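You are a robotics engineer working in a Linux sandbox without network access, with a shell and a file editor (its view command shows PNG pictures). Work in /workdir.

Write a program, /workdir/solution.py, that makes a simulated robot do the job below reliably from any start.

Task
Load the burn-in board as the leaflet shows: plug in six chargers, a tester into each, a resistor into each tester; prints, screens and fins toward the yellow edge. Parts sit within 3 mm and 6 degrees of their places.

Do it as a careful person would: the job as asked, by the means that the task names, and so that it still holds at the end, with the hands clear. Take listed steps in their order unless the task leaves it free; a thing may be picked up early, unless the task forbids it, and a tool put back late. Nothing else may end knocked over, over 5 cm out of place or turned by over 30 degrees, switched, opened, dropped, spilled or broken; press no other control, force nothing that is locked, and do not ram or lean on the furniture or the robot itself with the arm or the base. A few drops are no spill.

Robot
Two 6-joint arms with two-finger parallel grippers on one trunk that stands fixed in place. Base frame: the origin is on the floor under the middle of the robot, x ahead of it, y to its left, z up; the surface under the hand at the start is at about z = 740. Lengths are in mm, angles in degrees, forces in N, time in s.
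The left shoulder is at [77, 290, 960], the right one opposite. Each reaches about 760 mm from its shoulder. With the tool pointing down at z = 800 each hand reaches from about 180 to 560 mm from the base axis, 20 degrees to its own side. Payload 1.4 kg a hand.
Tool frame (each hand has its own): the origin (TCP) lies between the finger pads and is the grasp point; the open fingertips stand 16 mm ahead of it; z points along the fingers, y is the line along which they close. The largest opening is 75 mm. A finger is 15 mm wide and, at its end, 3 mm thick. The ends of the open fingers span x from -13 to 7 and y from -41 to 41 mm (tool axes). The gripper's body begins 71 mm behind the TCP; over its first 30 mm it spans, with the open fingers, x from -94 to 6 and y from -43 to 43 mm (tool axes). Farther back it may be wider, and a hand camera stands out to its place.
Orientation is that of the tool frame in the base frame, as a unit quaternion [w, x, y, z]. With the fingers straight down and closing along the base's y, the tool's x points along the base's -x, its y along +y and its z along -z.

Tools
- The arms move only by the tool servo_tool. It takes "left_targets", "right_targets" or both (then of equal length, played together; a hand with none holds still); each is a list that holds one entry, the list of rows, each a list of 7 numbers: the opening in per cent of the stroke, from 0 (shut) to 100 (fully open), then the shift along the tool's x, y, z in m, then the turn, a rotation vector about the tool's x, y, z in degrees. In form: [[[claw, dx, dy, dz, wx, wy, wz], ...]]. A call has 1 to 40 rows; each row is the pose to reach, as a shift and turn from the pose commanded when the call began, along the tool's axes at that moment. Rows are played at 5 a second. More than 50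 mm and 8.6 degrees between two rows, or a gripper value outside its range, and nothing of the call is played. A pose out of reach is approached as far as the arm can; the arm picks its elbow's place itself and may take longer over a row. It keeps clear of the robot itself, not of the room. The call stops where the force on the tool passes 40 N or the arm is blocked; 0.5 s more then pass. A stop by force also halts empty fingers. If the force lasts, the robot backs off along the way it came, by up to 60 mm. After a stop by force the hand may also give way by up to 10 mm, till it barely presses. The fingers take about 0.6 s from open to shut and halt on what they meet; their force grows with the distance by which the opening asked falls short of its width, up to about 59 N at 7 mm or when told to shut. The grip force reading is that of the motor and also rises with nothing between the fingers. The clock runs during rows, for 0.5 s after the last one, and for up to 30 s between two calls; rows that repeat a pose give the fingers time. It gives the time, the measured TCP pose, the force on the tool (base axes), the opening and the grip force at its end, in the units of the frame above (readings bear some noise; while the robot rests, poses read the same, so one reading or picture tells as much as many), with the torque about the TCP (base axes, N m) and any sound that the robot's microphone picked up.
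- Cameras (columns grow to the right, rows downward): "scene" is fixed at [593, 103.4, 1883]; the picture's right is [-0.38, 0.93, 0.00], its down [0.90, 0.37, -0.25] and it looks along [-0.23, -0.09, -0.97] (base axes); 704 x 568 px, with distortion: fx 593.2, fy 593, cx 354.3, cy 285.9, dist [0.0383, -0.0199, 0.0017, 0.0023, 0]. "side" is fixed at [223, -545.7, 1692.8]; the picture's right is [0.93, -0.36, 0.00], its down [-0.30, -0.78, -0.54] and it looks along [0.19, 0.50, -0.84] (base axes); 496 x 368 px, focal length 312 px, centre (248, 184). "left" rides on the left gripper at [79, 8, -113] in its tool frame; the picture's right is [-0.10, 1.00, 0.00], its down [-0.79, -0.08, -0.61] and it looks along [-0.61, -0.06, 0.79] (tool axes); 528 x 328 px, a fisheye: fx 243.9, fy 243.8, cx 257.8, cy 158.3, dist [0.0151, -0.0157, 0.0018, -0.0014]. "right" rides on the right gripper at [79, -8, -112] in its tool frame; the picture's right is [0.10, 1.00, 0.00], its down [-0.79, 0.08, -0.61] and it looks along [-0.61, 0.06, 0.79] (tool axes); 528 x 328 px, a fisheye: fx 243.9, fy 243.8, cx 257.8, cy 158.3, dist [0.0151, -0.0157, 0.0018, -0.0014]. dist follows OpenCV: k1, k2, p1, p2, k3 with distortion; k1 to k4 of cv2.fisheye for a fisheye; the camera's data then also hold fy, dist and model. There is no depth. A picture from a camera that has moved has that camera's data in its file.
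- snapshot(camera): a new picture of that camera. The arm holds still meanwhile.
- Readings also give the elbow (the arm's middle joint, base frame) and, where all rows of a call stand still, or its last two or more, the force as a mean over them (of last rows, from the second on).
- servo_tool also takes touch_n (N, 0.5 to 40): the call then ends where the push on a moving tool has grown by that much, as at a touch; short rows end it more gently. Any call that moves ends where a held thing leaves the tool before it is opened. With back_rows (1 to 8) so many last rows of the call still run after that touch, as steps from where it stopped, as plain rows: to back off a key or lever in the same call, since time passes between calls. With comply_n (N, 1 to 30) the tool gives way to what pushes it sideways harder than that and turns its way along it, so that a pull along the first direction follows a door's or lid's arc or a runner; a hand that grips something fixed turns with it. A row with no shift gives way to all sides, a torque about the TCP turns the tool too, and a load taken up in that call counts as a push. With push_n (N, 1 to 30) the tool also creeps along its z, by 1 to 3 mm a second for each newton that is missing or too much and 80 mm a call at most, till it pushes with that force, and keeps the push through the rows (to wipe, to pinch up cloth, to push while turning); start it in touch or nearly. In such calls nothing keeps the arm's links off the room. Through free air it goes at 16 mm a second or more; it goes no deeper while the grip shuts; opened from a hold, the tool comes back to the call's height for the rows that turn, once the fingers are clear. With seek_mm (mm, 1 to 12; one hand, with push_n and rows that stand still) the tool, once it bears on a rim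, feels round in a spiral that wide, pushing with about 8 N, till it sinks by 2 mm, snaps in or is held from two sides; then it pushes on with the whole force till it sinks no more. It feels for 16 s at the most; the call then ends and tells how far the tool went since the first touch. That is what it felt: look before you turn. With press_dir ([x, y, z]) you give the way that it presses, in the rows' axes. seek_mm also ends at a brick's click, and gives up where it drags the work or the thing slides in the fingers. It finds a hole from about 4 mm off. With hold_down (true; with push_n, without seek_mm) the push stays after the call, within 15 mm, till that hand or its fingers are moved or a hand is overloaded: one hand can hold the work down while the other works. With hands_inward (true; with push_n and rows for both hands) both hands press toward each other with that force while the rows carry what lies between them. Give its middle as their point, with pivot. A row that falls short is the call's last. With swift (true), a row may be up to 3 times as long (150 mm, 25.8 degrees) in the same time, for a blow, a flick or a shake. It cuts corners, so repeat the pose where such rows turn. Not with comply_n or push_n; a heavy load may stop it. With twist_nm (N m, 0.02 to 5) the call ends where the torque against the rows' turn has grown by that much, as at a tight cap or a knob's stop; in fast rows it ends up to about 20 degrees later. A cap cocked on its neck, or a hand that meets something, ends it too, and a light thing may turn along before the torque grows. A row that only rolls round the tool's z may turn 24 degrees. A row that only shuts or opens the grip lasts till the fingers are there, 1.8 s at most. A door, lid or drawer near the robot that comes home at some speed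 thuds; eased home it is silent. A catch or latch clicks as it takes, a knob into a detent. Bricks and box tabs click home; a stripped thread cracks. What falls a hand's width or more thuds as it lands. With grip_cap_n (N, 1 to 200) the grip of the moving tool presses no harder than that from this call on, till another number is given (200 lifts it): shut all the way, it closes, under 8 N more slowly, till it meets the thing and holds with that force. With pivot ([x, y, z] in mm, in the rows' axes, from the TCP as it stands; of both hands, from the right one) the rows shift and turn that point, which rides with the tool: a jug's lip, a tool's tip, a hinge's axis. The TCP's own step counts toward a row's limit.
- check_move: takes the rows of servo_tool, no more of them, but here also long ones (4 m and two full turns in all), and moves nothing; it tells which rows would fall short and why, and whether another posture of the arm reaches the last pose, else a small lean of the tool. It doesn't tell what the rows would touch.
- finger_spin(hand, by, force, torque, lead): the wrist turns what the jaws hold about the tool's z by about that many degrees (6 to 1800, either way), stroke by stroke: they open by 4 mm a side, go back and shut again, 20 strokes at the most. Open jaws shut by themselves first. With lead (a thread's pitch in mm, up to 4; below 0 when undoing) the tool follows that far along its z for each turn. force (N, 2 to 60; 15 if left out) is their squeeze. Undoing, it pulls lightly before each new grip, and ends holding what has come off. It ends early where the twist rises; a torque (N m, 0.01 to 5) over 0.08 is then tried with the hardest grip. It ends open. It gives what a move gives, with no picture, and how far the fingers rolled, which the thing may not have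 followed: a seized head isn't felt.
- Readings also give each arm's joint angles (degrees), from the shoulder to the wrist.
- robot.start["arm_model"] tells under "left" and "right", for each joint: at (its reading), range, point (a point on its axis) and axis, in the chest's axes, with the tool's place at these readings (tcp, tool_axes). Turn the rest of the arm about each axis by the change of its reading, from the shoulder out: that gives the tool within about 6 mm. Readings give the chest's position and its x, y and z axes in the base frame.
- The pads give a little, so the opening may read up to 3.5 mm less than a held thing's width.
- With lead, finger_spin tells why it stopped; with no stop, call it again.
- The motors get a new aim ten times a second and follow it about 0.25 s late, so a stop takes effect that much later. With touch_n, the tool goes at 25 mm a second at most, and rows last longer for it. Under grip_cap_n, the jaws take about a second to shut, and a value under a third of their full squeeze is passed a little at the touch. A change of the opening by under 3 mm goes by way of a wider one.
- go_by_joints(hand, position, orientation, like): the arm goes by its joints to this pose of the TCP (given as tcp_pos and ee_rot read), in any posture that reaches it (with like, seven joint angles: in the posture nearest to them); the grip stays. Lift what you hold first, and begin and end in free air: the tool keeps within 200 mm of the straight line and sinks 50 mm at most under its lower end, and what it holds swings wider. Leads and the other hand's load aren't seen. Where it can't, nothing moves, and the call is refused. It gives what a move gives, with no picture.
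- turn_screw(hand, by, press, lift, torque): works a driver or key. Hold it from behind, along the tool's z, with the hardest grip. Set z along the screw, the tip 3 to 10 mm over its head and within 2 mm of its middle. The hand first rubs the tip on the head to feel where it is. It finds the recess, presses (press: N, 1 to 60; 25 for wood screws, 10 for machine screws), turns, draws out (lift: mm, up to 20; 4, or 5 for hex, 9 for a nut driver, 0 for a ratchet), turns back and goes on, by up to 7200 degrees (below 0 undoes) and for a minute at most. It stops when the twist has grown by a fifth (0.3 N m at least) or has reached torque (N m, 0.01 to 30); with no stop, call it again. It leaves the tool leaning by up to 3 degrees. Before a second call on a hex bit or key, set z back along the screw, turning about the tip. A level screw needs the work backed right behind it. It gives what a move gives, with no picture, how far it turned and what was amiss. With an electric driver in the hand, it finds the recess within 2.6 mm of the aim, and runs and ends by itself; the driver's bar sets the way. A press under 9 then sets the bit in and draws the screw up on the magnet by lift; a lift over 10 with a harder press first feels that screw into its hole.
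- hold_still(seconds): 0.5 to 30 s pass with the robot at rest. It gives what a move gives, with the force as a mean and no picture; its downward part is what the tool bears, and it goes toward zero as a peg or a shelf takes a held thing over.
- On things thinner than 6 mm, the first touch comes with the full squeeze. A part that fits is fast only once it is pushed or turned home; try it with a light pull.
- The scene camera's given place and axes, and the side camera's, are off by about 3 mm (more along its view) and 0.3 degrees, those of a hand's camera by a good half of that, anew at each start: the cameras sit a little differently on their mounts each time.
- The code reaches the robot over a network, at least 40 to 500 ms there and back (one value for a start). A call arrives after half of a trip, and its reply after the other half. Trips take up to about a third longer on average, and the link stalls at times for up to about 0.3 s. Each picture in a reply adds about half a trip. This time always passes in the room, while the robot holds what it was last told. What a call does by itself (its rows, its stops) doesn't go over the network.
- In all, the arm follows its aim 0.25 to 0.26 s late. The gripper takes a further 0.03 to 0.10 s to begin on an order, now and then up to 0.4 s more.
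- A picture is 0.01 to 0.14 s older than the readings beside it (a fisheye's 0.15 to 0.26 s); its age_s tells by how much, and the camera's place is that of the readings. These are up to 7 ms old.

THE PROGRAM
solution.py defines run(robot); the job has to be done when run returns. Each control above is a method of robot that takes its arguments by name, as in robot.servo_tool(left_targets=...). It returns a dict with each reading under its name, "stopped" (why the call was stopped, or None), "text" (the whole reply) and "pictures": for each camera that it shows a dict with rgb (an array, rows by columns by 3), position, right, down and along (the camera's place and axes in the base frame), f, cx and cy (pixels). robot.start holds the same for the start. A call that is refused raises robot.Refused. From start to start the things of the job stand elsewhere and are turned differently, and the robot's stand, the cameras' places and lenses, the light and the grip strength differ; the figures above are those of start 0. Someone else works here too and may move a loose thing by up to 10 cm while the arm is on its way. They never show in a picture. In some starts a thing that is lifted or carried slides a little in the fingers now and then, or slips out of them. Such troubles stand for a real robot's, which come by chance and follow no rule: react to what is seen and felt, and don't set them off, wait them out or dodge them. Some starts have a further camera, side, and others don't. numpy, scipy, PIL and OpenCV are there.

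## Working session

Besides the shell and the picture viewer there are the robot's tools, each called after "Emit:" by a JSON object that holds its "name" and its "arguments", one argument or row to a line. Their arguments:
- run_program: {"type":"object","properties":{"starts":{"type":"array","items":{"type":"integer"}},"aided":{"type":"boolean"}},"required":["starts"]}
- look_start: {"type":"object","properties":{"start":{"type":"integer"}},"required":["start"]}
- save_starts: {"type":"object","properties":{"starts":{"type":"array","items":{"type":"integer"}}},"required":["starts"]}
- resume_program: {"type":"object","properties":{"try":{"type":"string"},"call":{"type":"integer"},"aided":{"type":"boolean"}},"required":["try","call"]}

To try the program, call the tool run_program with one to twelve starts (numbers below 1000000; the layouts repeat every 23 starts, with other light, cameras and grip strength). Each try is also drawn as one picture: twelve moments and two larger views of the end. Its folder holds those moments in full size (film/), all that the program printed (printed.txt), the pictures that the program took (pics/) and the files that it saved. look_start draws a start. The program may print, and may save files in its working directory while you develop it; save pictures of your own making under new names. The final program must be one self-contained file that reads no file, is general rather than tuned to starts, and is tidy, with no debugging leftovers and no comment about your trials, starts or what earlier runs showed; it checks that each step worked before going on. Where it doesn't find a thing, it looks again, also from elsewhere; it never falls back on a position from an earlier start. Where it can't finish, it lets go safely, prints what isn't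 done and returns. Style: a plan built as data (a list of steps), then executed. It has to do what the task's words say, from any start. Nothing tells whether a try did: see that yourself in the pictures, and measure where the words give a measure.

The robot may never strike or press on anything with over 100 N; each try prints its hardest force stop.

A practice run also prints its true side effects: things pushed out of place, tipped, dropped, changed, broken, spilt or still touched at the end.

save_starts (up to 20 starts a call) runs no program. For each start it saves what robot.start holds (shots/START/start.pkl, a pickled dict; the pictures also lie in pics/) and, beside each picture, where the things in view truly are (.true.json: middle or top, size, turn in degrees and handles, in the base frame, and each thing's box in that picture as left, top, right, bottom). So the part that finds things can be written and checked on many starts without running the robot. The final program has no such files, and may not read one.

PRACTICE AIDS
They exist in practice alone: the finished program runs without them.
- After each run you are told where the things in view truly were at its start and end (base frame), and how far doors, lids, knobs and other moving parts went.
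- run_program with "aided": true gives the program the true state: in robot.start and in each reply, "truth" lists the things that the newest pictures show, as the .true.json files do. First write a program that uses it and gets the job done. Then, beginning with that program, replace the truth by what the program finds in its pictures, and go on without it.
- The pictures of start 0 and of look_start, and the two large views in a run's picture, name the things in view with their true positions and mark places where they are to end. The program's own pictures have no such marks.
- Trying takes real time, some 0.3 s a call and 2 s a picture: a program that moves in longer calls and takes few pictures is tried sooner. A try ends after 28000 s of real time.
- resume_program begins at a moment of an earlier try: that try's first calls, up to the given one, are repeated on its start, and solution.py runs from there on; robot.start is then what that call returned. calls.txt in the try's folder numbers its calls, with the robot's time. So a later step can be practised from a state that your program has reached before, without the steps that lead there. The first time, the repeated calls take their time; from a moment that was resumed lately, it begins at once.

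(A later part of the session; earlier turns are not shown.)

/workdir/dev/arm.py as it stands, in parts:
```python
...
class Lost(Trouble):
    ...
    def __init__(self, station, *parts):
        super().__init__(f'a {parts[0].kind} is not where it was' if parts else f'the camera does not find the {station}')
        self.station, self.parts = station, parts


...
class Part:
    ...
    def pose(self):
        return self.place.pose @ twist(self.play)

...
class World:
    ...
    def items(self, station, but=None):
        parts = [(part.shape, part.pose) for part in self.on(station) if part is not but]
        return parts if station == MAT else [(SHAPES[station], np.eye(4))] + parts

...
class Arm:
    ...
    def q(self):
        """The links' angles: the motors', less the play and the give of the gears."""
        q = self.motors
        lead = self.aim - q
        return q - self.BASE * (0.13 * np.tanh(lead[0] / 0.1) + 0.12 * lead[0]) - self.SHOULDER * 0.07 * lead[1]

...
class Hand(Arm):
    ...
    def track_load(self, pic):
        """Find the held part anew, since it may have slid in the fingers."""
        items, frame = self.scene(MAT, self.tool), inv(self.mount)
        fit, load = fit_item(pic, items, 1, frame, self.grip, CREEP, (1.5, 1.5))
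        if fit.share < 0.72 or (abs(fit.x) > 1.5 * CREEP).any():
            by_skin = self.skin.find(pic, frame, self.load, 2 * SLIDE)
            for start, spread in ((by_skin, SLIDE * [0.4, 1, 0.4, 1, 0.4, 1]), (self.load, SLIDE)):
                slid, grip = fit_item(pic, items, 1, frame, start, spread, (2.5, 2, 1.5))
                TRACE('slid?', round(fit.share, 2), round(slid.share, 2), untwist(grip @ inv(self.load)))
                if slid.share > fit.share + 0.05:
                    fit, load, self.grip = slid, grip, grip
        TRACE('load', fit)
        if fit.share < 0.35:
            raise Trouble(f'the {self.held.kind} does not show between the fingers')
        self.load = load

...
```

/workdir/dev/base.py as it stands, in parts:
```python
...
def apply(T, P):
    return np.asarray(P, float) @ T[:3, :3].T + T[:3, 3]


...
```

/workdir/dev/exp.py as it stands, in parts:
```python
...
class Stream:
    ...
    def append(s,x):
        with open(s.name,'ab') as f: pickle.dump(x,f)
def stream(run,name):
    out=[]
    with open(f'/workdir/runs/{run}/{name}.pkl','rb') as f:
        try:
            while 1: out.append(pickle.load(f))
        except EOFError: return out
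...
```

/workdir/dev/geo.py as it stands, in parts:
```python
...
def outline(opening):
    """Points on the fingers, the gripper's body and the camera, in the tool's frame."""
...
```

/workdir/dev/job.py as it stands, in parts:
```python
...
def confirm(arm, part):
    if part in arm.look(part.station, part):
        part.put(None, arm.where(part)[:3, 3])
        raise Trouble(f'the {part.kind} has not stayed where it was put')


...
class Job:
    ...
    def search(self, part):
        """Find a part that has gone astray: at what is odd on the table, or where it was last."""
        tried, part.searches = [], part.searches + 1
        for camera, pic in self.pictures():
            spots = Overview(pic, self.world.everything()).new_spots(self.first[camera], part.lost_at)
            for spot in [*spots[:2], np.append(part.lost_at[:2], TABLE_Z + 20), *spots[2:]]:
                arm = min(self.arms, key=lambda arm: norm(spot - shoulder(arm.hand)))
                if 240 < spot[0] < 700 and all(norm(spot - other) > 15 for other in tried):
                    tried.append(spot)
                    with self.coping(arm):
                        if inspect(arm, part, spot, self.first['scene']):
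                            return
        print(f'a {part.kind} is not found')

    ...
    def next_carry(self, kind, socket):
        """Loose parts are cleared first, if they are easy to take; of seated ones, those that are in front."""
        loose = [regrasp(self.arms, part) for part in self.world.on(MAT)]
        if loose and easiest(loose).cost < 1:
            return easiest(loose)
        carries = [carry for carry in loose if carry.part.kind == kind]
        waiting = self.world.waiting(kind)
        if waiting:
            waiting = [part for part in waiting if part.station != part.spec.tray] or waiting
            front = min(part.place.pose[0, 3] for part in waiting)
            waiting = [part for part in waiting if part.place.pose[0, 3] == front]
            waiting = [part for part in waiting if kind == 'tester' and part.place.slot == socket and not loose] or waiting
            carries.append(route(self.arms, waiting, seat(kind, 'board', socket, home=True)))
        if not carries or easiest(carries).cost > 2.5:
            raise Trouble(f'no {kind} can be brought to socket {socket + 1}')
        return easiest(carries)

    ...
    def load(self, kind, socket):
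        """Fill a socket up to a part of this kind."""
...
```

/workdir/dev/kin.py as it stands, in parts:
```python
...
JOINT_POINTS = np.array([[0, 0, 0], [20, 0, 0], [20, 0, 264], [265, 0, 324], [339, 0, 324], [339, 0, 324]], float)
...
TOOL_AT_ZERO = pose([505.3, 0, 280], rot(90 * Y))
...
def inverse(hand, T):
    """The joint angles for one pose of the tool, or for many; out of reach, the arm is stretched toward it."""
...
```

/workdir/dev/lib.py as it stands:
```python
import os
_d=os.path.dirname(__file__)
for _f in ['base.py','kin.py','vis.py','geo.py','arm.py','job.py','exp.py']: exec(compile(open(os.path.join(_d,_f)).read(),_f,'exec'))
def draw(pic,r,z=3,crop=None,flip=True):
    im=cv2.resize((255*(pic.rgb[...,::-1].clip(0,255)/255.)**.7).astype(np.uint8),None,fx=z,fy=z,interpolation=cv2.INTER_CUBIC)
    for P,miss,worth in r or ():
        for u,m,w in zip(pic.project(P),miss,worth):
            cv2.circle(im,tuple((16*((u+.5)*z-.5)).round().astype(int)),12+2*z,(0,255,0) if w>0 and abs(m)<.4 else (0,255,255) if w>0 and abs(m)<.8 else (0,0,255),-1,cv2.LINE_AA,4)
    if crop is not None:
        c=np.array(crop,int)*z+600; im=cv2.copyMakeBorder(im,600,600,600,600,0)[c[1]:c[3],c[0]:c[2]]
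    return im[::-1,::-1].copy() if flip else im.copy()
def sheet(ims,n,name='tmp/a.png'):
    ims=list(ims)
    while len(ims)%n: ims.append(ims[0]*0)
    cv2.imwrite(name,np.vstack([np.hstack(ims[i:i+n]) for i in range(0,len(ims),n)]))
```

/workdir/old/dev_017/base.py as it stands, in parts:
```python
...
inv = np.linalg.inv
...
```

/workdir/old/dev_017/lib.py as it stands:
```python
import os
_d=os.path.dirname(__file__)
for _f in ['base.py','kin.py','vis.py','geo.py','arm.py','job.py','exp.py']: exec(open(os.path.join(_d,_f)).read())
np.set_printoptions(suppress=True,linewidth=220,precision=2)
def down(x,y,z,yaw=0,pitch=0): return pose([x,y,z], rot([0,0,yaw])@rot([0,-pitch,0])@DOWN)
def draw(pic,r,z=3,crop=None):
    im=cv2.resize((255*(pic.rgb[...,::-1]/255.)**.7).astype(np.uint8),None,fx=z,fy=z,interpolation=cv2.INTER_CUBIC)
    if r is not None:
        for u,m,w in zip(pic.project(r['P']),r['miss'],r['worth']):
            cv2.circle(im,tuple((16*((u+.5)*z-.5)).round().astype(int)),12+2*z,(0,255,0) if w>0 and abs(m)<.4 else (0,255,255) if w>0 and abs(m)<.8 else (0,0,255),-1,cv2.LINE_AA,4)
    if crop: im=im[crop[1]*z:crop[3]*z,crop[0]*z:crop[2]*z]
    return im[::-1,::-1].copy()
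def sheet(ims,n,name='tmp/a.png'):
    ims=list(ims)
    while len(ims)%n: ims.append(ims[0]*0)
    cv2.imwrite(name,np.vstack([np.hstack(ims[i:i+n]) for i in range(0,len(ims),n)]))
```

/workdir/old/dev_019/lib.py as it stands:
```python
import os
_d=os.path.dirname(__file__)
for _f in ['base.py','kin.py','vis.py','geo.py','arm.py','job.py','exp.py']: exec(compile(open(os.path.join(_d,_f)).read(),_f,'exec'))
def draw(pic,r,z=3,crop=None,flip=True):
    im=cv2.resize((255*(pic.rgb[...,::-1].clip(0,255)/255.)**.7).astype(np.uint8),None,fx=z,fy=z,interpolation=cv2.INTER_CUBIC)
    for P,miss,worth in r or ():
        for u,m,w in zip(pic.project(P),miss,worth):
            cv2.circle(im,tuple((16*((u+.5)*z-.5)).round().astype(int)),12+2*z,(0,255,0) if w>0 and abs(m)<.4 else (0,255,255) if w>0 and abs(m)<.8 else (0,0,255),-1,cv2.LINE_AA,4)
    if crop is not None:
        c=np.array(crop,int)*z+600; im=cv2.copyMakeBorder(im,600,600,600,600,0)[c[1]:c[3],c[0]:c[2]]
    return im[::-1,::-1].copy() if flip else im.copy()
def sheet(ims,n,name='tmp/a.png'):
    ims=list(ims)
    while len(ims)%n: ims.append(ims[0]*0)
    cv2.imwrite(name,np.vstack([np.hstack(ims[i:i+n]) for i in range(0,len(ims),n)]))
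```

Emit:
{"name": "run_program", "arguments": {
  "starts": [200,201,202,203,204,205,206,207],
  "aided": true
}}

```text
start 200: the program ran to its end; ended at 3329 s after 1831 calls; force stops 1, the hardest at 40 N; side effects: none; picture: runs/022_start200/film.png
truly, at the start (base frame, mm): new charger middle [398.0, 365.0, 780.0], turned -62.0 degrees; usb tester middle [504.0, 124.0, 771.0], turned -92.0 degrees; load resistor middle [368.0, -335.0, 771.0], turned -69.0 degrees; new charger middle [430.0, 305.0, 780.0], turned -62.0 degrees; usb tester middle [502.0, 74.0, 771.0], turned -92.0 degrees; load resistor middle [388.0, -387.0, 771.0], turned -69.0 degrees; new charger middle [462.0, 245.0, 780.0], turned -62.0 degrees; usb tester middle [500.0, 24.0, 771.0], turned -92.0 degrees; load resistor middle [408.0, -438.0, 771.0], turned -69.0 degrees; new charger middle [453.0, 394.0, 780.0], turned -62.0 degrees; usb tester middle [498.0, -26.0, 771.0], turned -92.0 degrees; load resistor middle [422.0, -314.0, 771.0], turned -69.0 degrees; new charger middle [485.0, 334.0, 780.0], turned -62.0 degrees; usb tester middle [496.0, -76.0, 771.0], turned -92.0 degrees; load resistor middle [442.0, -366.0, 771.0], turned -69.0 degrees; new charger middle [517.0, 274.0, 780.0], turned -62.0 degrees
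truly, at the end (base frame, mm): new charger middle [590.0, -135.0, 793.0], turned -90.0 degrees; usb tester middle [590.0, 145.0, 846.0], turned -90.0 degrees; load resistor middle [533.0, 40.0, 747.0], turned 3.0 degrees; new charger middle [590.0, -65.0, 793.0], turned -90.0 degrees; usb tester middle [530.0, 84.0, 747.0], turned 4.0 degrees; load resistor middle [591.0, 146.0, 890.0], turned -90.0 degrees; new charger middle [590.0, -205.0, 793.0], turned -90.0 degrees; usb tester middle [592.0, 4.0, 846.0], turned -90.0 degrees; load resistor middle [595.0, 3.0, 890.0], turned -92.0 degrees; new charger middle [590.0, 5.0, 793.0], turned -90.0 degrees; usb tester middle [589.0, -65.0, 846.0], turned -90.0 degrees; load resistor middle [587.0, -65.0, 890.0], turned -91.0 degrees; new charger middle [590.0, 145.0, 793.0], turned -90.0 degrees; usb tester middle [591.0, -135.0, 846.0], turned -90.0 degrees; load resistor middle [594.0, -135.0, 890.0], turned -90.0 degrees; new charger middle [590.0, 75.0, 793.0], turned -90.0 degrees

start 201: the program ran to its end; ended at 3805 s after 1867 calls; force stops 4, the hardest at 40 N; side effects: none; picture: runs/022_start201/film.png
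truly, at the start (base frame, mm): new charger middle [493.0, 374.0, 780.0], turned -81.0 degrees; usb tester middle [500.0, 67.0, 771.0], turned -97.0 degrees; load resistor middle [464.0, -326.0, 771.0], turned -127.0 degrees; new charger middle [503.0, 307.0, 780.0], turned -81.0 degrees; usb tester middle [494.0, 17.0, 771.0], turned -97.0 degrees; load resistor middle [431.0, -370.0, 771.0], turned -127.0 degrees; new charger middle [514.0, 240.0, 780.0], turned -81.0 degrees; usb tester middle [488.0, -32.0, 771.0], turned -97.0 degrees; load resistor middle [398.0, -414.0, 771.0], turned -127.0 degrees; new charger middle [554.0, 384.0, 780.0], turned -81.0 degrees; usb tester middle [482.0, -82.0, 771.0], turned -97.0 degrees; load resistor middle [510.0, -360.0, 771.0], turned -127.0 degrees; new charger middle [565.0, 316.0, 780.0], turned -81.0 degrees; usb tester middle [476.0, -132.0, 771.0], turned -97.0 degrees; load resistor middle [478.0, -404.0, 771.0], turned -127.0 degrees; new charger middle [575.0, 249.0, 780.0], turned -81.0 degrees
truly, at the end (base frame, mm): new charger middle [590.0, -205.0, 793.0], turned -90.0 degrees; usb tester middle [591.0, 145.0, 846.0], turned -89.0 degrees; load resistor middle [592.0, 145.0, 890.0], turned -90.0 degrees; new charger middle [590.0, -135.0, 793.0], turned -90.0 degrees; usb tester middle [590.0, 75.0, 846.0], turned -91.0 degrees; load resistor middle [322.0, 2.0, 765.0], turned 151.0 degrees; new charger middle [590.0, -65.0, 793.0], turned -90.0 degrees; usb tester middle [590.0, 5.0, 846.0], turned -90.0 degrees; load resistor middle [398.0, -415.0, 771.0], turned -128.0 degrees; new charger middle [590.0, 75.0, 793.0], turned -90.0 degrees; usb tester middle [590.0, -65.0, 846.0], turned -90.0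 degrees; load resistor middle [510.0, -360.0, 771.0], turned -126.0 degrees; new charger middle [590.0, 5.0, 793.0], turned -90.0 degrees; usb tester middle [590.0, -135.0, 846.0], turned -91.0 degrees; load resistor middle [477.0, -404.0, 771.0], turned -126.0 degrees; new charger middle [590.0, 145.0, 793.0], turned -90.0 degrees

start 202: the program ran to its end; ended at 8755 s after 2746 calls; force stops 4, the hardest at 40 N; side effects: none; picture: runs/022_start202/film.png
truly, at the start (base frame, mm): new charger middle [507.0, 365.0, 780.0], turned -74.0 degrees; usb tester middle [516.0, 42.0, 771.0], turned -91.0 degrees; load resistor middle [490.0, -283.0, 771.0], turned -104.0 degrees; new charger middle [526.0, 299.0, 780.0], turned -74.0 degrees; usb tester middle [515.0, -8.0, 771.0], turned -91.0 degrees; load resistor middle [477.0, -337.0, 771.0], turned -104.0 degrees; new charger middle [544.0, 234.0, 780.0], turned -74.0 degrees; usb tester middle [515.0, -58.0, 771.0], turned -91.0 degrees; load resistor middle [463.0, -390.0, 771.0], turned -104.0 degrees; new charger middle [566.0, 382.0, 780.0], turned -74.0 degrees; usb tester middle [514.0, -108.0, 771.0], turned -91.0 degrees; load resistor middle [547.0, -298.0, 771.0], turned -104.0 degrees; new charger middle [585.0, 317.0, 780.0], turned -74.0 degrees; usb tester middle [513.0, -158.0, 771.0], turned -91.0 degrees; load resistor middle [533.0, -351.0, 771.0], turned -104.0 degrees; new charger middle [604.0, 251.0, 780.0], turned -74.0 degrees
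truly, at the end (base frame, mm): new charger middle [279.0, -6.0, 753.0], turned 71.0 degrees; usb tester middle [514.0, 42.0, 771.0], turned -91.0 degrees; load resistor middle [490.0, -283.0, 771.0], turned -104.0 degrees; new charger middle [590.0, -205.0, 793.0], turned -90.0 degrees; usb tester middle [590.0, 75.0, 846.0], turned -91.0 degrees; load resistor middle [477.0, -337.0, 771.0], turned -104.0 degrees; new charger middle [590.0, -135.0, 793.0], turned -90.0 degrees; usb tester middle [590.0, 5.0, 846.0], turned -90.0 degrees; load resistor middle [463.0, -390.0, 771.0], turned -104.0 degrees; new charger middle [590.0, -65.0, 793.0], turned -90.0 degrees; usb tester middle [590.0, -65.0, 846.0], turned -90.0 degrees; load resistor middle [547.0, -298.0, 771.0], turned -104.0 degrees; new charger middle [590.0, 5.0, 793.0], turned -90.0 degrees; usb tester middle [304.0, -5.0, 778.0], turned 24.0 degrees; load resistor middle [533.0, -351.0, 771.0], turned -104.0 degrees; new charger middle [590.0, 75.0, 793.0], turned -90.0 degrees

start 203: the program ran to its end; ended at 4827 s after 1985 calls; force stops 0; side effects: none; picture: runs/022_start203/film.png
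truly, at the start (base frame, mm): new charger middle [466.0, 360.0, 780.0], turned -125.0 degrees; usb tester middle [467.0, 32.0, 771.0], turned -80.0 degrees; load resistor middle [463.0, -309.0, 771.0], turned -72.0 degrees; new charger middle [426.0, 304.0, 780.0], turned -125.0 degrees; usb tester middle [476.0, -18.0, 771.0], turned -80.0 degrees; load resistor middle [479.0, -361.0, 771.0], turned -72.0 degrees; new charger middle [387.0, 249.0, 780.0], turned -125.0 degrees; usb tester middle [485.0, -67.0, 771.0], turned -80.0 degrees; load resistor middle [496.0, -414.0, 771.0], turned -72.0 degrees; new charger middle [516.0, 324.0, 780.0], turned -125.0 degrees; usb tester middle [494.0, -116.0, 771.0], turned -80.0 degrees; load resistor middle [518.0, -291.0, 771.0], turned -72.0 degrees; new charger middle [477.0, 269.0, 780.0], turned -125.0 degrees; usb tester middle [503.0, -165.0, 771.0], turned -80.0 degrees; load resistor middle [535.0, -344.0, 771.0], turned -72.0 degrees; new charger middle [438.0, 213.0, 780.0], turned -125.0 degrees
truly, at the end (base frame, mm): new charger middle [590.0, -205.0, 793.0], turned -90.0 degrees; usb tester middle [467.0, 32.0, 771.0], turned -80.0 degrees; load resistor middle [463.0, -309.0, 771.0], turned -72.0 degrees; new charger middle [590.0, -135.0, 793.0], turned -90.0 degrees; usb tester middle [476.0, -18.0, 771.0], turned -80.0 degrees; load resistor middle [479.0, -361.0, 771.0], turned -72.0 degrees; new charger middle [590.0, -65.0, 793.0], turned -90.0 degrees; usb tester middle [485.0, -67.0, 771.0], turned -80.0 degrees; load resistor middle [496.0, -414.0, 771.0], turned -72.0 degrees; new charger middle [330.0, -1.0, 775.0], turned 150.0 degrees; usb tester middle [494.0, -116.0, 771.0],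 turned -80.0 degrees; load resistor middle [518.0, -291.0, 771.0], turned -72.0 degrees; new charger middle [590.0, 5.0, 793.0], turned -90.0 degrees; usb tester middle [503.0, -165.0, 771.0], turned -80.0 degrees; load resistor middle [535.0, -344.0, 771.0], turned -72.0 degrees; new charger middle [438.0, 213.0, 780.0], turned -125.0 degrees

start 204: the program ran to its end; ended at 5285 s after 2235 calls; force stops 2, the hardest at 40 N; side effects: none; picture: runs/022_start204/film.png
truly, at the start (base frame, mm): new charger middle [440.0, 383.0, 780.0], turned -54.0 degrees; usb tester middle [554.0, 140.0, 771.0], turned -111.0 degrees; load resistor middle [508.0, -238.0, 771.0], turned -88.0 degrees; new charger middle [480.0, 328.0, 780.0], turned -54.0 degrees; usb tester middle [536.0, 94.0, 771.0], turned -111.0 degrees; load resistor middle [510.0, -293.0, 771.0], turned -88.0 degrees; new charger middle [521.0, 273.0, 780.0], turned -54.0 degrees; usb tester middle [519.0, 47.0, 771.0], turned -111.0 degrees; load resistor middle [511.0, -348.0, 771.0], turned -88.0 degrees; new charger middle [490.0, 419.0, 780.0], turned -54.0 degrees; usb tester middle [501.0, 0.0, 771.0], turned -111.0 degrees; load resistor middle [566.0, -236.0, 771.0], turned -88.0 degrees; new charger middle [530.0, 365.0, 780.0], turned -54.0 degrees; usb tester middle [484.0, -47.0, 771.0], turned -111.0 degrees; load resistor middle [568.0, -291.0, 771.0], turned -88.0 degrees; new charger middle [571.0, 310.0, 780.0], turned -54.0 degrees
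truly, at the end (base frame, mm): new charger middle [640.0, -155.0, 793.0], turned -90.0 degrees; usb tester middle [554.0, 140.0, 771.0], turned -111.0 degrees; load resistor middle [508.0, -238.0, 771.0], turned -88.0 degrees; new charger middle [640.0, -85.0, 793.0], turned -90.0 degrees; usb tester middle [536.0, 94.0, 771.0], turned -111.0 degrees; load resistor middle [510.0, -293.0, 771.0], turned -88.0 degrees; new charger middle [309.0, -2.0, 775.0], turned 29.0 degrees; usb tester middle [519.0, 47.0, 771.0], turned -111.0 degrees; load resistor middle [511.0, -348.0, 771.0], turned -88.0 degrees; new charger middle [490.0, 419.0, 780.0], turned -54.0 degrees; usb tester middle [501.0, 0.0, 771.0], turned -111.0 degrees; load resistor middle [566.0, -236.0, 771.0], turned -88.0 degrees; new charger middle [530.0, 365.0, 780.0], turned -54.0 degrees; usb tester middle [484.0, -47.0, 771.0], turned -111.0 degrees; load resistor middle [568.0, -291.0, 771.0], turned -88.0 degrees; new charger middle [571.0, 310.0, 780.0], turned -54.0 degrees

start 205: the program ran to its end; ended at 5748 s after 2055 calls; force stops 3, the hardest at 44 N; side effects: none; picture: runs/022_start205/film.png
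truly, at the start (base frame, mm): new charger middle [388.0, 409.0, 780.0], turned -75.0 degrees; usb tester middle [476.0, 105.0, 771.0], turned -92.0 degrees; load resistor middle [507.0, -369.0, 771.0], turned -58.0 degrees; new charger middle [406.0, 343.0, 780.0], turned -75.0 degrees; usb tester middle [474.0, 55.0, 771.0], turned -92.0 degrees; load resistor middle [537.0, -416.0, 771.0], turned -58.0 degrees; new charger middle [423.0, 278.0, 780.0], turned -75.0 degrees; usb tester middle [472.0, 5.0, 771.0], turned -92.0 degrees; load resistor middle [566.0, -462.0, 771.0], turned -58.0 degrees; new charger middle [448.0, 425.0, 780.0], turned -75.0 degrees; usb tester middle [470.0, -45.0, 771.0], turned -92.0 degrees; load resistor middle [556.0, -338.0, 771.0], turned -58.0 degrees; new charger middle [466.0, 359.0, 780.0], turned -75.0 degrees; usb tester middle [468.0, -95.0, 771.0], turned -92.0 degrees; load resistor middle [586.0, -385.0, 771.0], turned -58.0 degrees; new charger middle [483.0, 293.0, 780.0], turned -75.0 degrees
truly, at the end (base frame, mm): new charger middle [590.0, -205.0, 793.0], turned -90.0 degrees; usb tester middle [475.0, 82.0, 773.0], turned -87.0 degrees; load resistor middle [507.0, -369.0, 771.0], turned -58.0 degrees; new charger middle [590.0, -135.0, 793.0], turned -90.0 degrees; usb tester middle [473.0, 34.0, 774.0], turned -92.0 degrees; load resistor middle [537.0, -416.0, 771.0], turned -58.0 degrees; new charger middle [590.0, -65.0, 793.0], turned -90.0 degrees; usb tester middle [471.0, -4.0, 775.0], turned -92.0 degrees; load resistor middle [566.0, -462.0, 771.0], turned -58.0 degrees; new charger middle [590.0, 5.0, 793.0], turned -90.0 degrees; usb tester middle [470.0, -45.0, 771.0], turned -92.0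 degrees; load resistor middle [556.0, -338.0, 771.0], turned -58.0 degrees; new charger middle [590.0, 145.0, 793.0], turned -90.0 degrees; usb tester middle [325.0, -3.0, 766.0], turned -149.0 degrees; load resistor middle [586.0, -385.0, 771.0], turned -58.0 degrees; new charger middle [590.0, 75.0, 793.0], turned -90.0 degrees

start 206: the program ran to its end; ended at 6607 s after 2421 calls; force stops 28, the hardest at 46 N; side effects: none; picture: runs/022_start206/film.png
truly, at the start (base frame, mm): new charger middle [415.0, 371.0, 780.0], turned -125.0 degrees; usb tester middle [479.0, 74.0, 771.0], turned -93.0 degrees; load resistor middle [620.0, -299.0, 771.0], turned -125.0 degrees; new charger middle [375.0, 315.0, 780.0], turned -125.0 degrees; usb tester middle [477.0, 24.0, 771.0], turned -93.0 degrees; load resistor middle [588.0, -344.0, 771.0], turned -125.0 degrees; new charger middle [336.0, 260.0, 780.0], turned -125.0 degrees; usb tester middle [474.0, -26.0, 771.0], turned -93.0 degrees; load resistor middle [557.0, -389.0, 771.0], turned -125.0 degrees; new charger middle [465.0, 335.0, 780.0], turned -125.0 degrees; usb tester middle [472.0, -76.0, 771.0], turned -93.0 degrees; load resistor middle [667.0, -333.0, 771.0], turned -125.0 degrees; new charger middle [426.0, 279.0, 780.0], turned -125.0 degrees; usb tester middle [469.0, -126.0, 771.0], turned -93.0 degrees; load resistor middle [636.0, -378.0, 771.0], turned -125.0 degrees; new charger middle [386.0, 224.0, 780.0], turned -125.0 degrees
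truly, at the end (base frame, mm): new charger middle [332.0, 0.0, 763.0], turned -30.0 degrees; usb tester middle [479.0, 74.0, 771.0], turned -93.0 degrees; load resistor middle [620.0, -299.0, 771.0], turned -125.0 degrees; new charger middle [375.0, 315.0, 780.0], turned -125.0 degrees; usb tester middle [477.0, 24.0, 771.0], turned -93.0 degrees; load resistor middle [588.0, -344.0, 771.0], turned -125.0 degrees; new charger middle [336.0, 260.0, 780.0], turned -125.0 degrees; usb tester middle [474.0, -26.0, 771.0], turned -93.0 degrees; load resistor middle [557.0, -389.0, 771.0], turned -125.0 degrees; new charger middle [465.0, 335.0, 780.0], turned -125.0 degrees; usb tester middle [472.0, -76.0, 771.0], turned -93.0 degrees; load resistor middle [667.0, -333.0, 771.0], turned -125.0 degrees; new charger middle [426.0, 279.0, 780.0], turned -125.0 degrees; usb tester middle [469.0, -126.0, 771.0], turned -93.0 degrees; load resistor middle [636.0, -378.0, 771.0], turned -125.0 degrees; new charger middle [386.0, 224.0, 780.0], turned -125.0 degrees

start 207: the program ran to its end; ended at 1990 s after 1082 calls; force stops 0; side effects: none; picture: runs/022_start207/film.png
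truly, at the start (base frame, mm): new charger middle [476.0, 425.0, 780.0], turned -105.0 degrees; usb tester middle [507.0, 49.0, 771.0], turned -92.0 degrees; load resistor middle [415.0, -290.0, 771.0], turned -78.0 degrees; new charger middle [458.0, 359.0, 780.0], turned -105.0 degrees; usb tester middle [505.0, -1.0, 771.0], turned -92.0 degrees; load resistor middle [427.0, -343.0, 771.0], turned -78.0 degrees; new charger middle [441.0, 293.0, 780.0], turned -105.0 degrees; usb tester middle [504.0, -51.0, 771.0], turned -92.0 degrees; load resistor middle [439.0, -397.0, 771.0], turned -78.0 degrees; new charger middle [536.0, 409.0, 780.0], turned -105.0 degrees; usb tester middle [502.0, -101.0, 771.0], turned -92.0 degrees; load resistor middle [471.0, -277.0, 771.0], turned -78.0 degrees; new charger middle [518.0, 343.0, 780.0], turned -105.0 degrees; usb tester middle [500.0, -151.0, 771.0], turned -92.0 degrees; load resistor middle [483.0, -331.0, 771.0], turned -78.0 degrees; new charger middle [501.0, 277.0, 780.0], turned -105.0 degrees
truly, at the end (base frame, mm): new charger middle [590.0, -205.0, 793.0], turned -90.0 degrees; usb tester middle [591.0, 145.0, 846.0], turned -90.0 degrees; load resistor middle [590.0, -65.0, 889.0], turned -88.0 degrees; new charger middle [590.0, -135.0, 793.0], turned -90.0 degrees; usb tester middle [590.0, -65.0, 845.0], turned -89.0 degrees; load resistor middle [590.0, 5.0, 889.0], turned -90.0 degrees; new charger middle [590.0, -65.0, 793.0], turned -90.0 degrees; usb tester middle [590.0, 5.0, 845.0], turned -90.0 degrees; load resistor middle [592.0, 145.0, 890.0], turned -90.0 degrees; new charger middle [216.0, 11.0, 763.0], turned -54.0 degrees; usb tester middle [533.0, -97.0, 752.0], turned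 -94.0 degrees; load resistor middle [531.0, -198.0, 756.0], turned -160.0 degrees; new charger middle [590.0, 5.0, 793.0], turned -90.0 degrees; usb tester middle [590.0, -135.0, 845.0], turned -90.0 degrees; load resistor middle [590.0, -205.0, 890.0], turned -88.0 degrees; new charger middle [590.0, 145.0, 793.0], turned -90.0 degrees
```

```bash
cd /workdir; cat > dev/ev.sh <<'E'
# usage: ev.sh run from to : detailed log between call numbers
awk -v a=$2 -v b=$3 '/^ *#[0-9]+/{n=substr($1,2)+0} n>=a && n<=b' /workdir/runs/$1/printed.txt | grep -vE "^ +(#[0-9]+ look)|^CHECK|^spot|^a |^the |^found" | sed 's/stopped in row//; s/; the commanded.*//; s/  */ /g; s/\[ /[/g; s/\. / /g; s/\.\]/]/g; s/ F \[[^]]*\]//; s/mat None/mat/g; s/TRUE off//' | cut -c1-${4:-130}
E
sh dev/ev.sh 022_start206 20 135
```

```text
STEP charger 5
route 0.61 left z [0.67 0 -0.74] y [0 1 0] chargers 0 -> board 2 
#28 above [-1.9 -1.3 2.5 0.4 0.1 -0.5] w 59.1 
#31 down [-0.5 -1.2 1.9 0.3 0.5 0.1] w 59.1 
#36 shut [-0.5 0.4 1 0.6 0.7 -0.1] w 45.4 
STOP 7 (left hand): the held thing left the tool
#38 TROUBLE the charger has slipped out left [399 374 846]
#49 SEARCHED charger [404 384] 1679/1.00 U tilt 0 yaw -33 at [402.2 372.4 781.8]  [-12 1 1] tilt 0/0
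regrasp 5.4 [0.28 0.97]
route 0.97 left z [-0 -0.57 -0.82] y [1 -0 0] mat -> board 0 
 #51 loose 0.99/44 U tilt 0 yaw -32 at [401.9 372.2 782.3]  [-12 1 2] tilt 0/0
 #53 loose 1.00/41 U tilt 0 yaw -33 at [402 373.2 781.5]  [-12 2 1] tilt 0/0
#53 above [-0.6 0.5 1.4 -0.6 0.1 0.9] w 39.5 
 #56 loose 0.84/34 U tilt 0 yaw -32 at [402.7 373.7 781.9]  [-11 3 1] tilt 0/0
#56 down [-2.1 -0.3 1.6 0.2 0.3 -0.4] w 39.5 
 #59 loose 0.84/24 U tilt 1 yaw -33 at [402.6 374.1 781.9]  [-11 3 0] tilt 0/1
#59 shut [-0.3 -0.7 1.8 -0.3 -0.6 0.3] w 25.2 
 load 0.85 [0.1 -0.2 -0.2 0.3 0.2 -0.4]
#63 TROUBLE the charger has slid too far in the fingers left [554 223 901]
 load 0.91 [0.3 -0.2 -0.4 0.4 0.4 -0.4]
 load 0.74 [0.2 -0.2 -0.3 0.4 0.3 -0.4]
STOP 4 (left hand): the force on the tool passed its limit at 40 N (the readings are from after the stop)
STOP 4 (left hand): the force on the tool passed its limit at 40 N (the readings are from after the stop)
slid? 0.7 0.33 [6.09 -0.51 5.29 -0.46 5.63 2.04]
slid? 0.7 0.83 [1.38 0.11 -1.99 -0.14 0.4 -0.37]
 load 0.83 [1.4 0.1 -2 -0.1 0.4 -0.4]
#90 hover [2 0.1 -5.7 -0.1 -0.2 0.4] w 25.2 
STOP 2 (left hand): the force on the tool passed its limit at 40 N (the readings are from after the stop)
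STOP 5 (left hand): the force on the tool passed its limit at 40 N (the readings are from after the stop)
 load 0.82 [-0 0 -0.1 -0 0.1 -0 ]
#111 hover [2.2 -0.3 -6.3 -0.3 -0.8 0.4] w 25.2 
STOP 3 (left hand): the force on the tool passed its limit at 40 N (the readings are from after the stop)
 load 0.92 [-0.1 -0 -0.1 -0.2 0.3 -0.1]
#127 hover [-9.4 -0.7 -0.1 -1.2 1.8 0.3] w 25.2 
STOP 5 (left hand): the force on the tool passed its limit at 40 N (the readings are from after the stop)
STOP 3 (left hand): the force on the tool passed its limit at 40 N (the readings are from after the stop)
STOP 4 (left hand): the force on the tool passed its limit at 40 N (the readings are from after the stop)
```

```bash
cd /workdir; cat > dev/su.py <<'E'
import sys,re
# summary of recoveries: su.py run maxlines
def f(v): return '('+','.join('%.1f'%float(x) for x in v.split()).replace('0.','.').replace('-.0','0').replace('.0','')+')'
for run in sys.argv[2:]:
    print('==',run); n=0; out=[]; c=''; last=None
    for l in open(f'runs/{run}/printed.txt'):
        m=re.match(r' *#(\d+)',l); n=int(m.group(1)) if m else n; l=re.sub(' +',' ',l.strip()); t=None
        st=re.search(r'([FBSHU]) tilt (\d+) yaw (-?\d+) at \[([^\]]*)\]',l); st=st and '%s%s y%s @%s'%(*st.groups()[:3],','.join('%.0f'%float(x) for x in st.group(4).split()))
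        if l.startswith('regrasp'): c=l.split()[1]
        elif l.startswith('route') and 'mat' in l:
            m=re.match(r'route (\S+) (\w)\w+ z \[(.*?)\] y \[(.*?)\] .*-> (\w+) (\w+)',l); t=f'{c}/{m[1]} {m[2]} {"xyz"[[abs(float(x)) for x in m[4].split()].index(1)]}>{st or m[5]+m[6]}'
        elif 'TROUBLE' in l: t='!'+' '.join(l.split('[')[0].split()[3:-1]).replace('is not where it was','LOST').replace('has slid too far in the fingers','SLID').replace('has not stayed where it was put','MOVED').replace('has slipped out','DROP').replace('does not show between the fingers','NOSHOW')
        elif 'SEARCHED' in l: t='?'+' '.join(re.findall(r'-?\d+/\d\.\d\d',l))+' '+(st or '')
        elif 'STOP' in l and 'left the tool' not in l: t='STOP'+('F' if 'force' in l else 'B' if 'blocked' in l else l[4:50])
        elif 'AGAIN' in l or 'can be brought' in l or 'not found' in l: t=l[:14]+(' '+c)*('brought' in l)
        if t and t!=last: out.append(('\n' if 'DROP' in t else '')+f'#{n} {t}')
        last=t or last
    segs=' | '.join(out).split('\n')
    for s in segs: print(s[:int(sys.argv[1])])
E
python3 dev/su.py 620 022_start20{0,1,2,3,4,5,6,7}
```

```text
== 022_start200

#50 !charger DROP | #61 ?1779/0.74 B1 y37 @393,188,754 | #61 6.14/0.00 l y>B0 y-30 @328,-4,753 | #84 4.64/0.10 r y>H0 y60 @311,-4,774 | #89 !charger LOST | #97 ?1511/0.79 B1 y-32 @399,29,754 | #97 6.13/0.00 l y>B0 y-30 @328,-4,753 | #118 4.64/0.10 r y>H0 y60 @310,-3,774 | #149 3.0/0.00 l y>F0 y-150 @312,-4,753 | #165 STOP , approached as far as the arm can: row 2 (ro | #165 STOP , approached as far as the arm can: row 1 (ro | #198 1.5/0.00 l y>board0 | #445 STOPB | 
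#471 !charger DROP | #480 ?1525/0.82 F1 y-22 @363,112,754 | #480 1.5/0.00 r y>board1 | #548 AGAIN | #741 STOPF | #1055 !tester NOSHOW | 
#1059 !tester DROP | #1067 ?326/0.56 F2 y43 @332,-264,747 | #1067 3.0/0.00 r y>F0 y30 @309,0,746 | #1089 1.5/0.00 l y>testers0 | #1094 STOP , approached as far as the arm can: row 3 (ro | #1098 STOP , approached as far as the arm can: row 1 (ro | #1126 STOP , approached as far as the arm can: row 2 (ro | #1126 STOP , approached as far as the arm can: row 1 (ro | #1132 !left arm is held up on its way | #1452 AGAIN | 
#1517 !resistor DROP | #1526 ?10/0.04 -1/0.00 20/0.01  | #1533 ?8/0.15 3/0.00 6/0.00  | #1539 ?15/0.21 21/0.23 18/0.02  | #1544 ?12/0.03 2/0.00 14/0.04  | #1552 ?29/0.14 12/0.03 44/0.30  | #1557 ?23/0.23 58/0.25 13/0.28  | #1562 ?32/0.11 20/0.20 6/0.00  | #1573 ?10/0.00 6/0.14 28/0.03  | #1580 ?46/0.03 44/0.03 11/0.18  | #1580 a resistor is  | #1597 !resistor LOST | #1646 AGAIN | #1768 ?0/0.00 0/0.00 0/0.00  | #1774 ?11/0.07 -10/0.00 5/0.00  | #1780 ?16/0.12 11/0.09 23/0.14  | #1786 ?0/0.00 0/0.00 4/0.00  | #1794 ?12/0.36 11/0.28 0/0.21  | #1799 ?29/0.25 25/0.26 20/0.07  | #1804 ?12/0.13 4/0.18 56/0.37  | #1813 ?
== 022_start201

#40 !charger DROP | #50 ?1661/0.92 F30 y-178 @450,251,761 | #50 3.0/0.00 l y>F0 y-150 @312,-4,753 | #71 STOPF | #76 1.5/0.00 l y>board0 | #209 STOPF | 
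#413 !charger DROP | #423 ?2/0.26 -526/0.13 0/0.09  | #428 ?1357/0.88 F0 y104 @373,414,755 | #428 1.5/0.00 l y>board0 | #511 STOPF | 
#654 !tester DROP | #662 ?338/0.82 F1 y9 @389,15,748 | #662 3.0/0.00 l y>F0 y-30 @324,-2,746 | #686 1.5/0.00 r y>testers0 | #691 STOP , approached as far as the arm can: row 3 (ro | #695 STOP , approached as far as the arm can: row 1 (ro | #731 STOP , approached as far as the arm can: row 3 (ro | #731 STOP , approached as far as the arm can: row 1 (ro | #737 !right arm is held up on its way | 
#1020 !resistor DROP | #1029 ?21/0.41 1/0.10 17/0.30  | #1035 ?27/0.28 10/0.43 4/0.09  | #1041 ?0/0.01 0/0.00 0/0.00  | #1047 ?670/0.51 B10 y-37 @405,-345,748 | #1047 7.31/0.00 r y>B0 y30 @339,0,748 | #1056 !resistor LOST | #1064 ?684/0.53 B11 y-37 @404,-346,749 | #1064 7.32/0.00 r y>B0 y30 @339,1,748 | #1073 !resistor LOST | #1081 ?685/0.51 B12 y-36 @404,-346,749 | #1081 7.31/0.00 r y>B0 y60 @338,2,748 | #1090 !resistor LOST | #1098 ?676/0.54 B12 y-37 @404,-346,749 | #1098 7.3/0.00 r y>B0 y90 @335,3,748 | #1108 !resistor LOST | #1116 ?685/0.52 B12 y-37 @404,-346,750 | #1116 7.28/0.00 r y>B0 y120 @333,3,748 | #11
== 022_start202

#42 !charger DROP | #52 ?1074/0.85 S1 y107 @467,510,764 | #52 1.76/0.25 l x>chargers0 | 
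#119 !charger DROP | #129 ?1428/0.64 B0 y22 @416,344,754 | #129 6.11/0.00 l y>B0 y-90 @370,261,753 | #150 4.59/0.06 r y>H0 y89 @357,-266,774 | #184 !charger NOSHOW | #198 ?1831/0.76 B1 y179 @342,-272,754 | #198 6.09/0.00 r y>B0 y179 @301,-0,753 | #220 4.76/0.21 r y>H0 y-91 @354,-272,774 | #222 STOP , approached as far as the arm can: row 6 (ro | #225 STOP , approached as far as the arm can: row 1 (ro | #242 !charger LOST | #252 ?269/0.41 326/0.31 324/0.30 S42 y-177 @312,-6,764 | #252 2.83/0.50 r x>board4 | #257 STOPF | #262 STOP , approached as far as the arm can: row 1 (ro | #262 STOPB | #262 STOPF | #284 !charg
#922 !tester DROP | #930 ?282/0.57 S12 y-24 @456,-156,753 | #930 3.14/0.08 r x>S0 y29 @313,4,752 | #952 STOPF | #957 !tester MOVED | #966 ?591/0.67 S1 y-149 @320,-2,778 | #966 1.72/0.11 l x>testers1 | #979 !tester LOST | #987 ?609/0.62 S0 y-148 @312,-6,778 | #987 1.64/0.11 l x>testers1 | #989 !tester LOST | #997 ?600/0.65 S1 y-149 @312,-6,779 | #997 1.66/0.11 l x>testers1 | #1003 !tester LOST | #1012 ?376/0.60 S2 y30 @307,-1,781 | #1012 3.09/0.00 r x>S0 y-91 @354,-275,751 | #1014 !tester LOST | #1023 ?582/0.67 S1 y-149 @311,-7,779 | #1023 1.66/0.11 l x>testers1 | #1029 !tester LOST | #1038 ?393/0.56 S2 y30 @305,-
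== 022_start203

#252 !charger DROP | #262 ?2024/0.84 B3 y-86 @418,436,753 | #262 6.06/0.00 l y>B0 y60 @324,8,753 | #297 4.59/0.09 l y>H0 y-120 @320,0,774 | #323 3.0/0.00 r x>S0 y-120 @321,-12,763 | #323 STOP , approached as far as the arm can: row 32 (r | #323 STOP , approached as far as the arm can: row 2 (ro | #330 !right arm is held up on its way | #330 3.0/0.00 r x>S0 y-120 @321,-12,763 | #330 STOP , approached as far as the arm can: row 3 (ro | #330 STOP , approached as far as the arm can: row 2 (ro | #337 !right arm is held up on its way | #337 3.0/0.00 r x>S0 y-120 @321,-12,763 | #337 STOP , approached as far as the arm c
== 022_start204

#41 !charger DROP | #51 ?1115/0.95 F1 y-139 @473,194,753 | #51 3.0/0.00 l y>F0 y120 @316,8,753 | #70 STOPF | #76 1.5/0.00 r y>board5 | #169 AGAIN | 
#336 !charger DROP | #345 ?1738/0.78 B2 y34 @449,199,754 | #345 6.05/0.00 l y>B0 y-90 @370,261,753 | #365 STOPF | #371 4.54/0.04 r y>H0 y120 @312,1,775 | #406 3.0/0.00 l x>S0 y-120 @366,262,763 | #406 STOP , approached as far as the arm can: row 31 (r | #406 STOP , approached as far as the arm can: row 2 (ro | #412 !left arm is held up on its way | #412 3.0/0.00 l x>S0 y-120 @366,262,763 | #412 STOP , approached as far as the arm can: row 3 (ro | #412 STOP , approached as far as the arm can: row 2 (ro | #419 !left arm is held up on its way | #419 3.0/0.00 l x>S0 y-120 @366,262,763 | #419 STOP , approached as far 
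== 022_start205

#42 !charger DROP | #53 ?1911/0.99 U0 y-165 @386,409,782 | 
#256 !charger DROP | #267 ?98/0.28 -147/0.11 -158/0.16  | #275 ?-176/0.08 13/0.30 -232/0.26  | #281 ?-308/0.09 0/0.03 -80/0.15  | #286 ?1224/0.91 F1 y-159 @450,219,753 | #370 20.84/1.53 l y>F0 y-150 @312,-4,753 | #379 !charger LOST | #387 ?1329/0.92 F1 y-159 @450,219,753 | #387 22.17/1.56 l y>F0 y-150 @312,-4,753 | #396 !charger LOST | #404 ?1269/0.92 F1 y-159 @450,219,753 | #404 21.51/1.54 l y>F0 y-150 @312,-4,753 | #413 !charger LOST | #421 ?1276/0.93 F1 y-159 @451,219,753 | #421 20.69/1.52 l y>F0 y-150 @312,-4,753 | #430 !charger LOST | #438 ?1351/0.91 F1 y-159 @451,219,754 | #438 21.08/1.53 l y>F0 y-150 @312,
#1951 !tester DROP | #1964 ?412/0.48 412/0.48 412/0.48 B1 y40 @514,-272,748 | #1964 6.08/0.00 r y>B0 y60 @322,4,747 | #1983 STOPF | #1990 4.58/0.08 l y>H0 y-60 @320,0,767 | #2012 STOPF | #2022 3.01/0.01 l x>S0 y120 @318,4,752 | #2025 STOP , approached as far as the arm can: row 1 (ro | #2034 STOP , approached as far as the arm can: row 4 (ro | #2034 STOP , approached as far as the arm can: row 1 (ro | #2053 !tester LOST
== 022_start206

#38 !charger DROP | #49 ?1679/1.00 U0 y-33 @402,372,782 | #49 5.4/0.97 l x>board0 | #63 !charger SLID | #71 STOPF | #165 AGAIN | #165 STOPF | #257 !charger LOST | #281 ?670/0.68 U9 y5 @584,144,805 | #281 3.76/0.29 l x>S0 y-30 @328,-4,763 | #285 STOPF | #322 !left arm is held up on its way | #322 STOPF | #332 !left arm is held up on its way | #332 STOPF | #342 !left arm is held up on its way | #342 STOPB | #342 STOPF | #354 !left arm is held up on its way | #354 STOPB | #354 STOPF | #366 !left arm is held up on its way | #366 STOPB | #366 STOPF | #378 !left arm is held up on its way | #378 STOPB | #387 !charger NO
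== 022_start207

#238 !charger DROP | #247 ?1118/0.84 S1 y77 @431,148,763 | #247 1.54/0.04 l x>board1 | #270 AGAIN | 
#407 !charger DROP | #416 ?1413/0.95 B1 y-4 @655,383,753 | #416 6.09/0.00 l y>B0 y-60 @324,-8,753 | #439 4.53/0.00 r y>H0 y-31 @332,-5,774 | #463 STOP , approached as far as the arm can: row 2 (ro | #463 STOP , approached as far as the arm can: row 1 (ro | #492 3.03/0.00 l x>S0 y-150 @312,-4,763 | #508 STOP , approached as far as the arm can: row 2 (ro | #508 STOP , approached as far as the arm can: row 1 (ro | #530 !charger MOVED | #538 ?0/0.01 0/0.23 0/0.00  | #546 ?-58/0.15 -0/0.06 0/0.03  | #546 STOP , approached as far as the arm can: row 11 (r | #546 STOP , approached as far as the arm can: row 2 (ro | #592
#710 !tester DROP | #718 ?63/0.33 55/0.25 49/0.40  | #723 ?57/0.34 5/0.00 4/0.00  | #729 ?0/0.00 112/0.23 115/0.46 B39 y-86 @580,-33,790 | #916 no charger can 242.61 | 
#1039 !resistor DROP | #1047 ?677/0.77 S29 y110 @526,-204,755 | #1078 no charger can 121.2
```

```bash
cd /workdir; cat runs/022_*/printed.txt | grep "approached as far" | sed 's/.*hand)//; s/[0-9.]\+/N/g' | cut -c1-75 | sort | uniq -c | sort -rn | head; sh dev/ev.sh 022_start200 62 89; echo; sh dev/ev.sh 022_start200 118 165 200| grep -v loose
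```

```text
   1826 STOP , approached as far as the arm can: row N (row N: the arm would meet t
      1 STOP , approached as far as the arm can: row N (row N: joint N, N at its en
      1 STOP , approached as far as the arm can: row N (row N: joint N at its end (
 #63 loose 0.70/53 B tilt 1 yaw 37 at [392.8 187.4 752.9]  [5 -3 -0] tilt 90/90
 #65 loose 0.84/53 B tilt 1 yaw 37 at [393.2 187.8 753 ]  [6 -3 -0] tilt 90/90
#65 above [-1.1 -0.4 0.2 0.1 -0.3 0 ] w 58.9 
 #68 loose 0.85/54 B tilt 0 yaw 37 at [393.1 188 753.3]  [6 -3 0] tilt 90/90
#68 down [-4.5 -1 -0.7 0.3 1 0.2] w 58.9 
 #74 loose 0.90/45 B tilt 1 yaw 37 at [393.8 187.2 753.5]  [5 -3 0] tilt 90/91
#74 shut [-0.7 -0.4 -1.7 -0.1 -0.2 0 ] w 45.3 
 load 0.85 [0 0 0.1 0.1 0.1 -0.1]
 load 0.75 [0 -0 -0 0.1 0 -0.1]
#80 over [-0.4 0 3.2 0.5 0 0 ] w 45.3 
#81 laid [-0.8 0.7 1.9 0.7 0.3 0.1] w 45.3 
 #84 loose 0.91/54 B tilt 0 yaw -30 at [328.4 -4.7 754.7]  [5 -2 2] tilt 90/90
regrasp 4.64 [0 0.1]
route 0.10 right z [-0.82 0 0.57] y [0 1 0] mat -> mat H tilt 0 yaw 60 at [310.6 -3.5 774.4]
 #87 loose 0.84/48 B tilt 4 yaw -30 at [317.9 -6.6 752.5]  [-5 -4 -1] tilt 90/86
 #89 loose 0.01/21 B tilt 4 yaw -33 at [311.5 -35.8 752.2]  [-81 -69 -1] tilt 90/86
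#89 TROUBLE a charger is not where it was right [314 -5 794]

regrasp 4.64 [0 0.1]
route 0.10 right z [-0.82 0 0.57] y [0 1 0] mat -> mat H tilt 0 yaw 60 at [310.3 -2.7 774.4]
#123 above [2 -0.8 -1.7 -0.1 -1 0.7] w 58.9 
#127 down [-2.2 0.2 0.5 -0.2 0.7 0.3] w 58.9 
#137 shut [-0.7 1.7 -1 -0.2 0.4 0.3] w 45.3 
slid? 0.25 0.39 [-0.36 0.65 1.57 0.88 -20.48 0.41]
slid? 0.39 0.7 [-0.25 1.33 -0.14 -0.06 -2.22 0.1 ]
 load 0.70 [-0.2 1.3 -0.1 -0.1 -2.2 0.1]
slid? 0.65 0.1 [7.88 -1.14 5.01 -2.19 -57.49 -1.5 ]
slid? 0.65 0.67 [-0.88 -0.16 0.91 -0.03 -0.56 -0.3 ]
 load 0.65 [-0.3 -0 -0.1 -0 0.2 0 ]
#144 over [-0.2 -4 2.3 -1 0.7 0 ] w 45.3 
#145 laid [-2.2 -2.2 -0.5 -0.7 0.8 0.4] w 45.3 
regrasp 3.0 [0 0]
route 0.00 left z [0.82 -0 0.57] y [-0 -1 0] mat -> mat F tilt 0 yaw -150 at [312.5 -4.3 753 ]
#156 above [2.2 -3.2 1.7 -0.4 0.1 0 ] w 59.2 
#160 down [-0.6 -1.5 0.3 1.5 -0.3 1 ] w 59.2 
#165 shut [-0.7 -1.5 0.5 0.4 -0 1.1] w 45.3 
 load 0.88 [-0.1 0 0.5 -0.1 0.1 -0.1]
STOP , approached as far as the arm can: row 2 (row 2: the arm would meet the robot's body; short by 14.0 mm and 2.0 degrees)
right_tcp
 load 0.89 [-0.2 0 0.5 -0.1 -0 -0 ]
STOP , approached as far as the arm can: row 1 (row 1: the arm would meet the robot's body; short by 32.0 mm and 5.0 degrees)
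right_tcp
 load 0.89 [-0.2 0 0.5 -0.1 -0.1 -0.1]
STOP , approached as far as the arm can: row 1 (row 1: the arm would meet the robot's body; short by 14.0 mm and 2.0 degrees)
right_tcp
STOP , approached as far as the arm can: row 1 (row 1: the arm would meet the robot's body; short by 7.0 mm and 1.0 degrees)
right_tcp_
STOP , approached as far as the arm can: row 1 (row 1: the arm would meet the robot's body; short by 7.0 mm and 1.0 degrees)
right_tcp_
STOP , approached as far as the arm can: row 1 (row 1: the arm would meet the robot's body; short by 7.0 mm and 1.0 degrees)
right_tcp_
```

```bash
cd /workdir; cat > tmp/t.py <<'E'
import sys,glob; sys.path.insert(0,'dev')
from lib import *
seen=[]
for d in sorted(glob.glob('runs/022_*')+glob.glob('runs/019_*')):
    for n,name,kw,r in stream(d[5:],'log'):
        if "robot's body" in r.get('text',''):
            h=list(kw)[0].split('_')[0]; T=pose(r[h+'_tcp_pos'],Rotation.from_quat(np.roll(r[h+'_ee_rot'],-1)).as_matrix()); q=inverse(h,T)
            import re
            rows=kw[h+'_targets'][0]; m=re.search(r'\(row (\d+).*?short by ([\d.]+) mm',r['text'])
            if int(m[1])>2 or any(norm(q-s)<25 for s in seen): continue
            seen.append(q); P=apply(T,outline(50))
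            print(d[-3:],n,h[0],'rows',len(rows),m[2],'q',q.round(),'tcp',T[:3,3].round(),'cam',apply(T,[79,0,-113]).round(),'wrist',apply(T@inv(TOOL_AT_ZERO),JOINT_POINTS[5]).round(),'rail',apply(T,[-94,0,-71]).round())
E
python3 tmp/t.py | sed 's/  */ /g; s/\. / /g; s/\.\]/]/g; s/\[ /[/g' | head -30; python3 - <<'E'
import pickle
d=pickle.load(open('/workdir/shots/0/start.pkl','rb')); print({k:(v if k not in('pictures','text','arm_model') else '') for k,v in d.items() if 'left' not in k and 'right' not in k}); print(d['arm_model'].keys(),d['arm_model']['left'].keys())
E
```

```text
t16 119 l rows 13 15.0 q [14 -23 48 74 -27 86] tcp [191 295 916] cam [166 414 981] wrist [209 338 1082] rail [225 251 1020]
200 170 l rows 5 14.0 q [-80 28 19 50 35 80] tcp [246 2 874] cam [245 -0 1012] wrist [120 -41 983] rail [134 -35 877]
201 697 r rows 5 36.0 q [77 31 13 53 -34 -80] tcp [262 7 874] cam [263 10 1012] wrist [140 56 985] rail [152 49 878]
201 1192 r rows 6 4.0 q [94 5 25 66 -38 -60] tcp [175 -49 974] cam [161 -76 1109] wrist [41 -25 1080] rail [64 -9 976]
202 227 r rows 5 12.0 q [60 21 29 14 -29 54] tcp [302 18 831] cam [170 12 872] wrist [236 1 989] rail [333 7 943]
203 329 r rows 5 12.0 q [78 33 8 58 -38 -56] tcp [259 3 891] cam [235 -17 1025] wrist [138 69 993] rail [166 76 890]
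204 411 l rows 5 9.0 q [-80 35 6 62 38 55] tcp [246 -5 890] cam [225 9 1026] wrist [126 -75 991] rail [154 -77 887]
205 2048 l rows 2 5.0 q [-79 42 2 68 50 77] tcp [278 -13 895] cam [247 -53 1024] wrist [132 -79 959] rail [169 -45 864]
{'stopped': None, 'text': '', 'time': 0.0, 'chest position': [0.1, 0.1, 960.2], 'chest axes': [[1.0, 0.0, 0.0], [0.0, 1.0, 0.0], [0.0, 0.0, 1.0]], 'pictures': '', 'arm_model': ''}
dict_keys(['left', 'right']) dict_keys(['at', 'range', 'point', 'axis', 'slides', 'tcp', 'tool_axes'])
```

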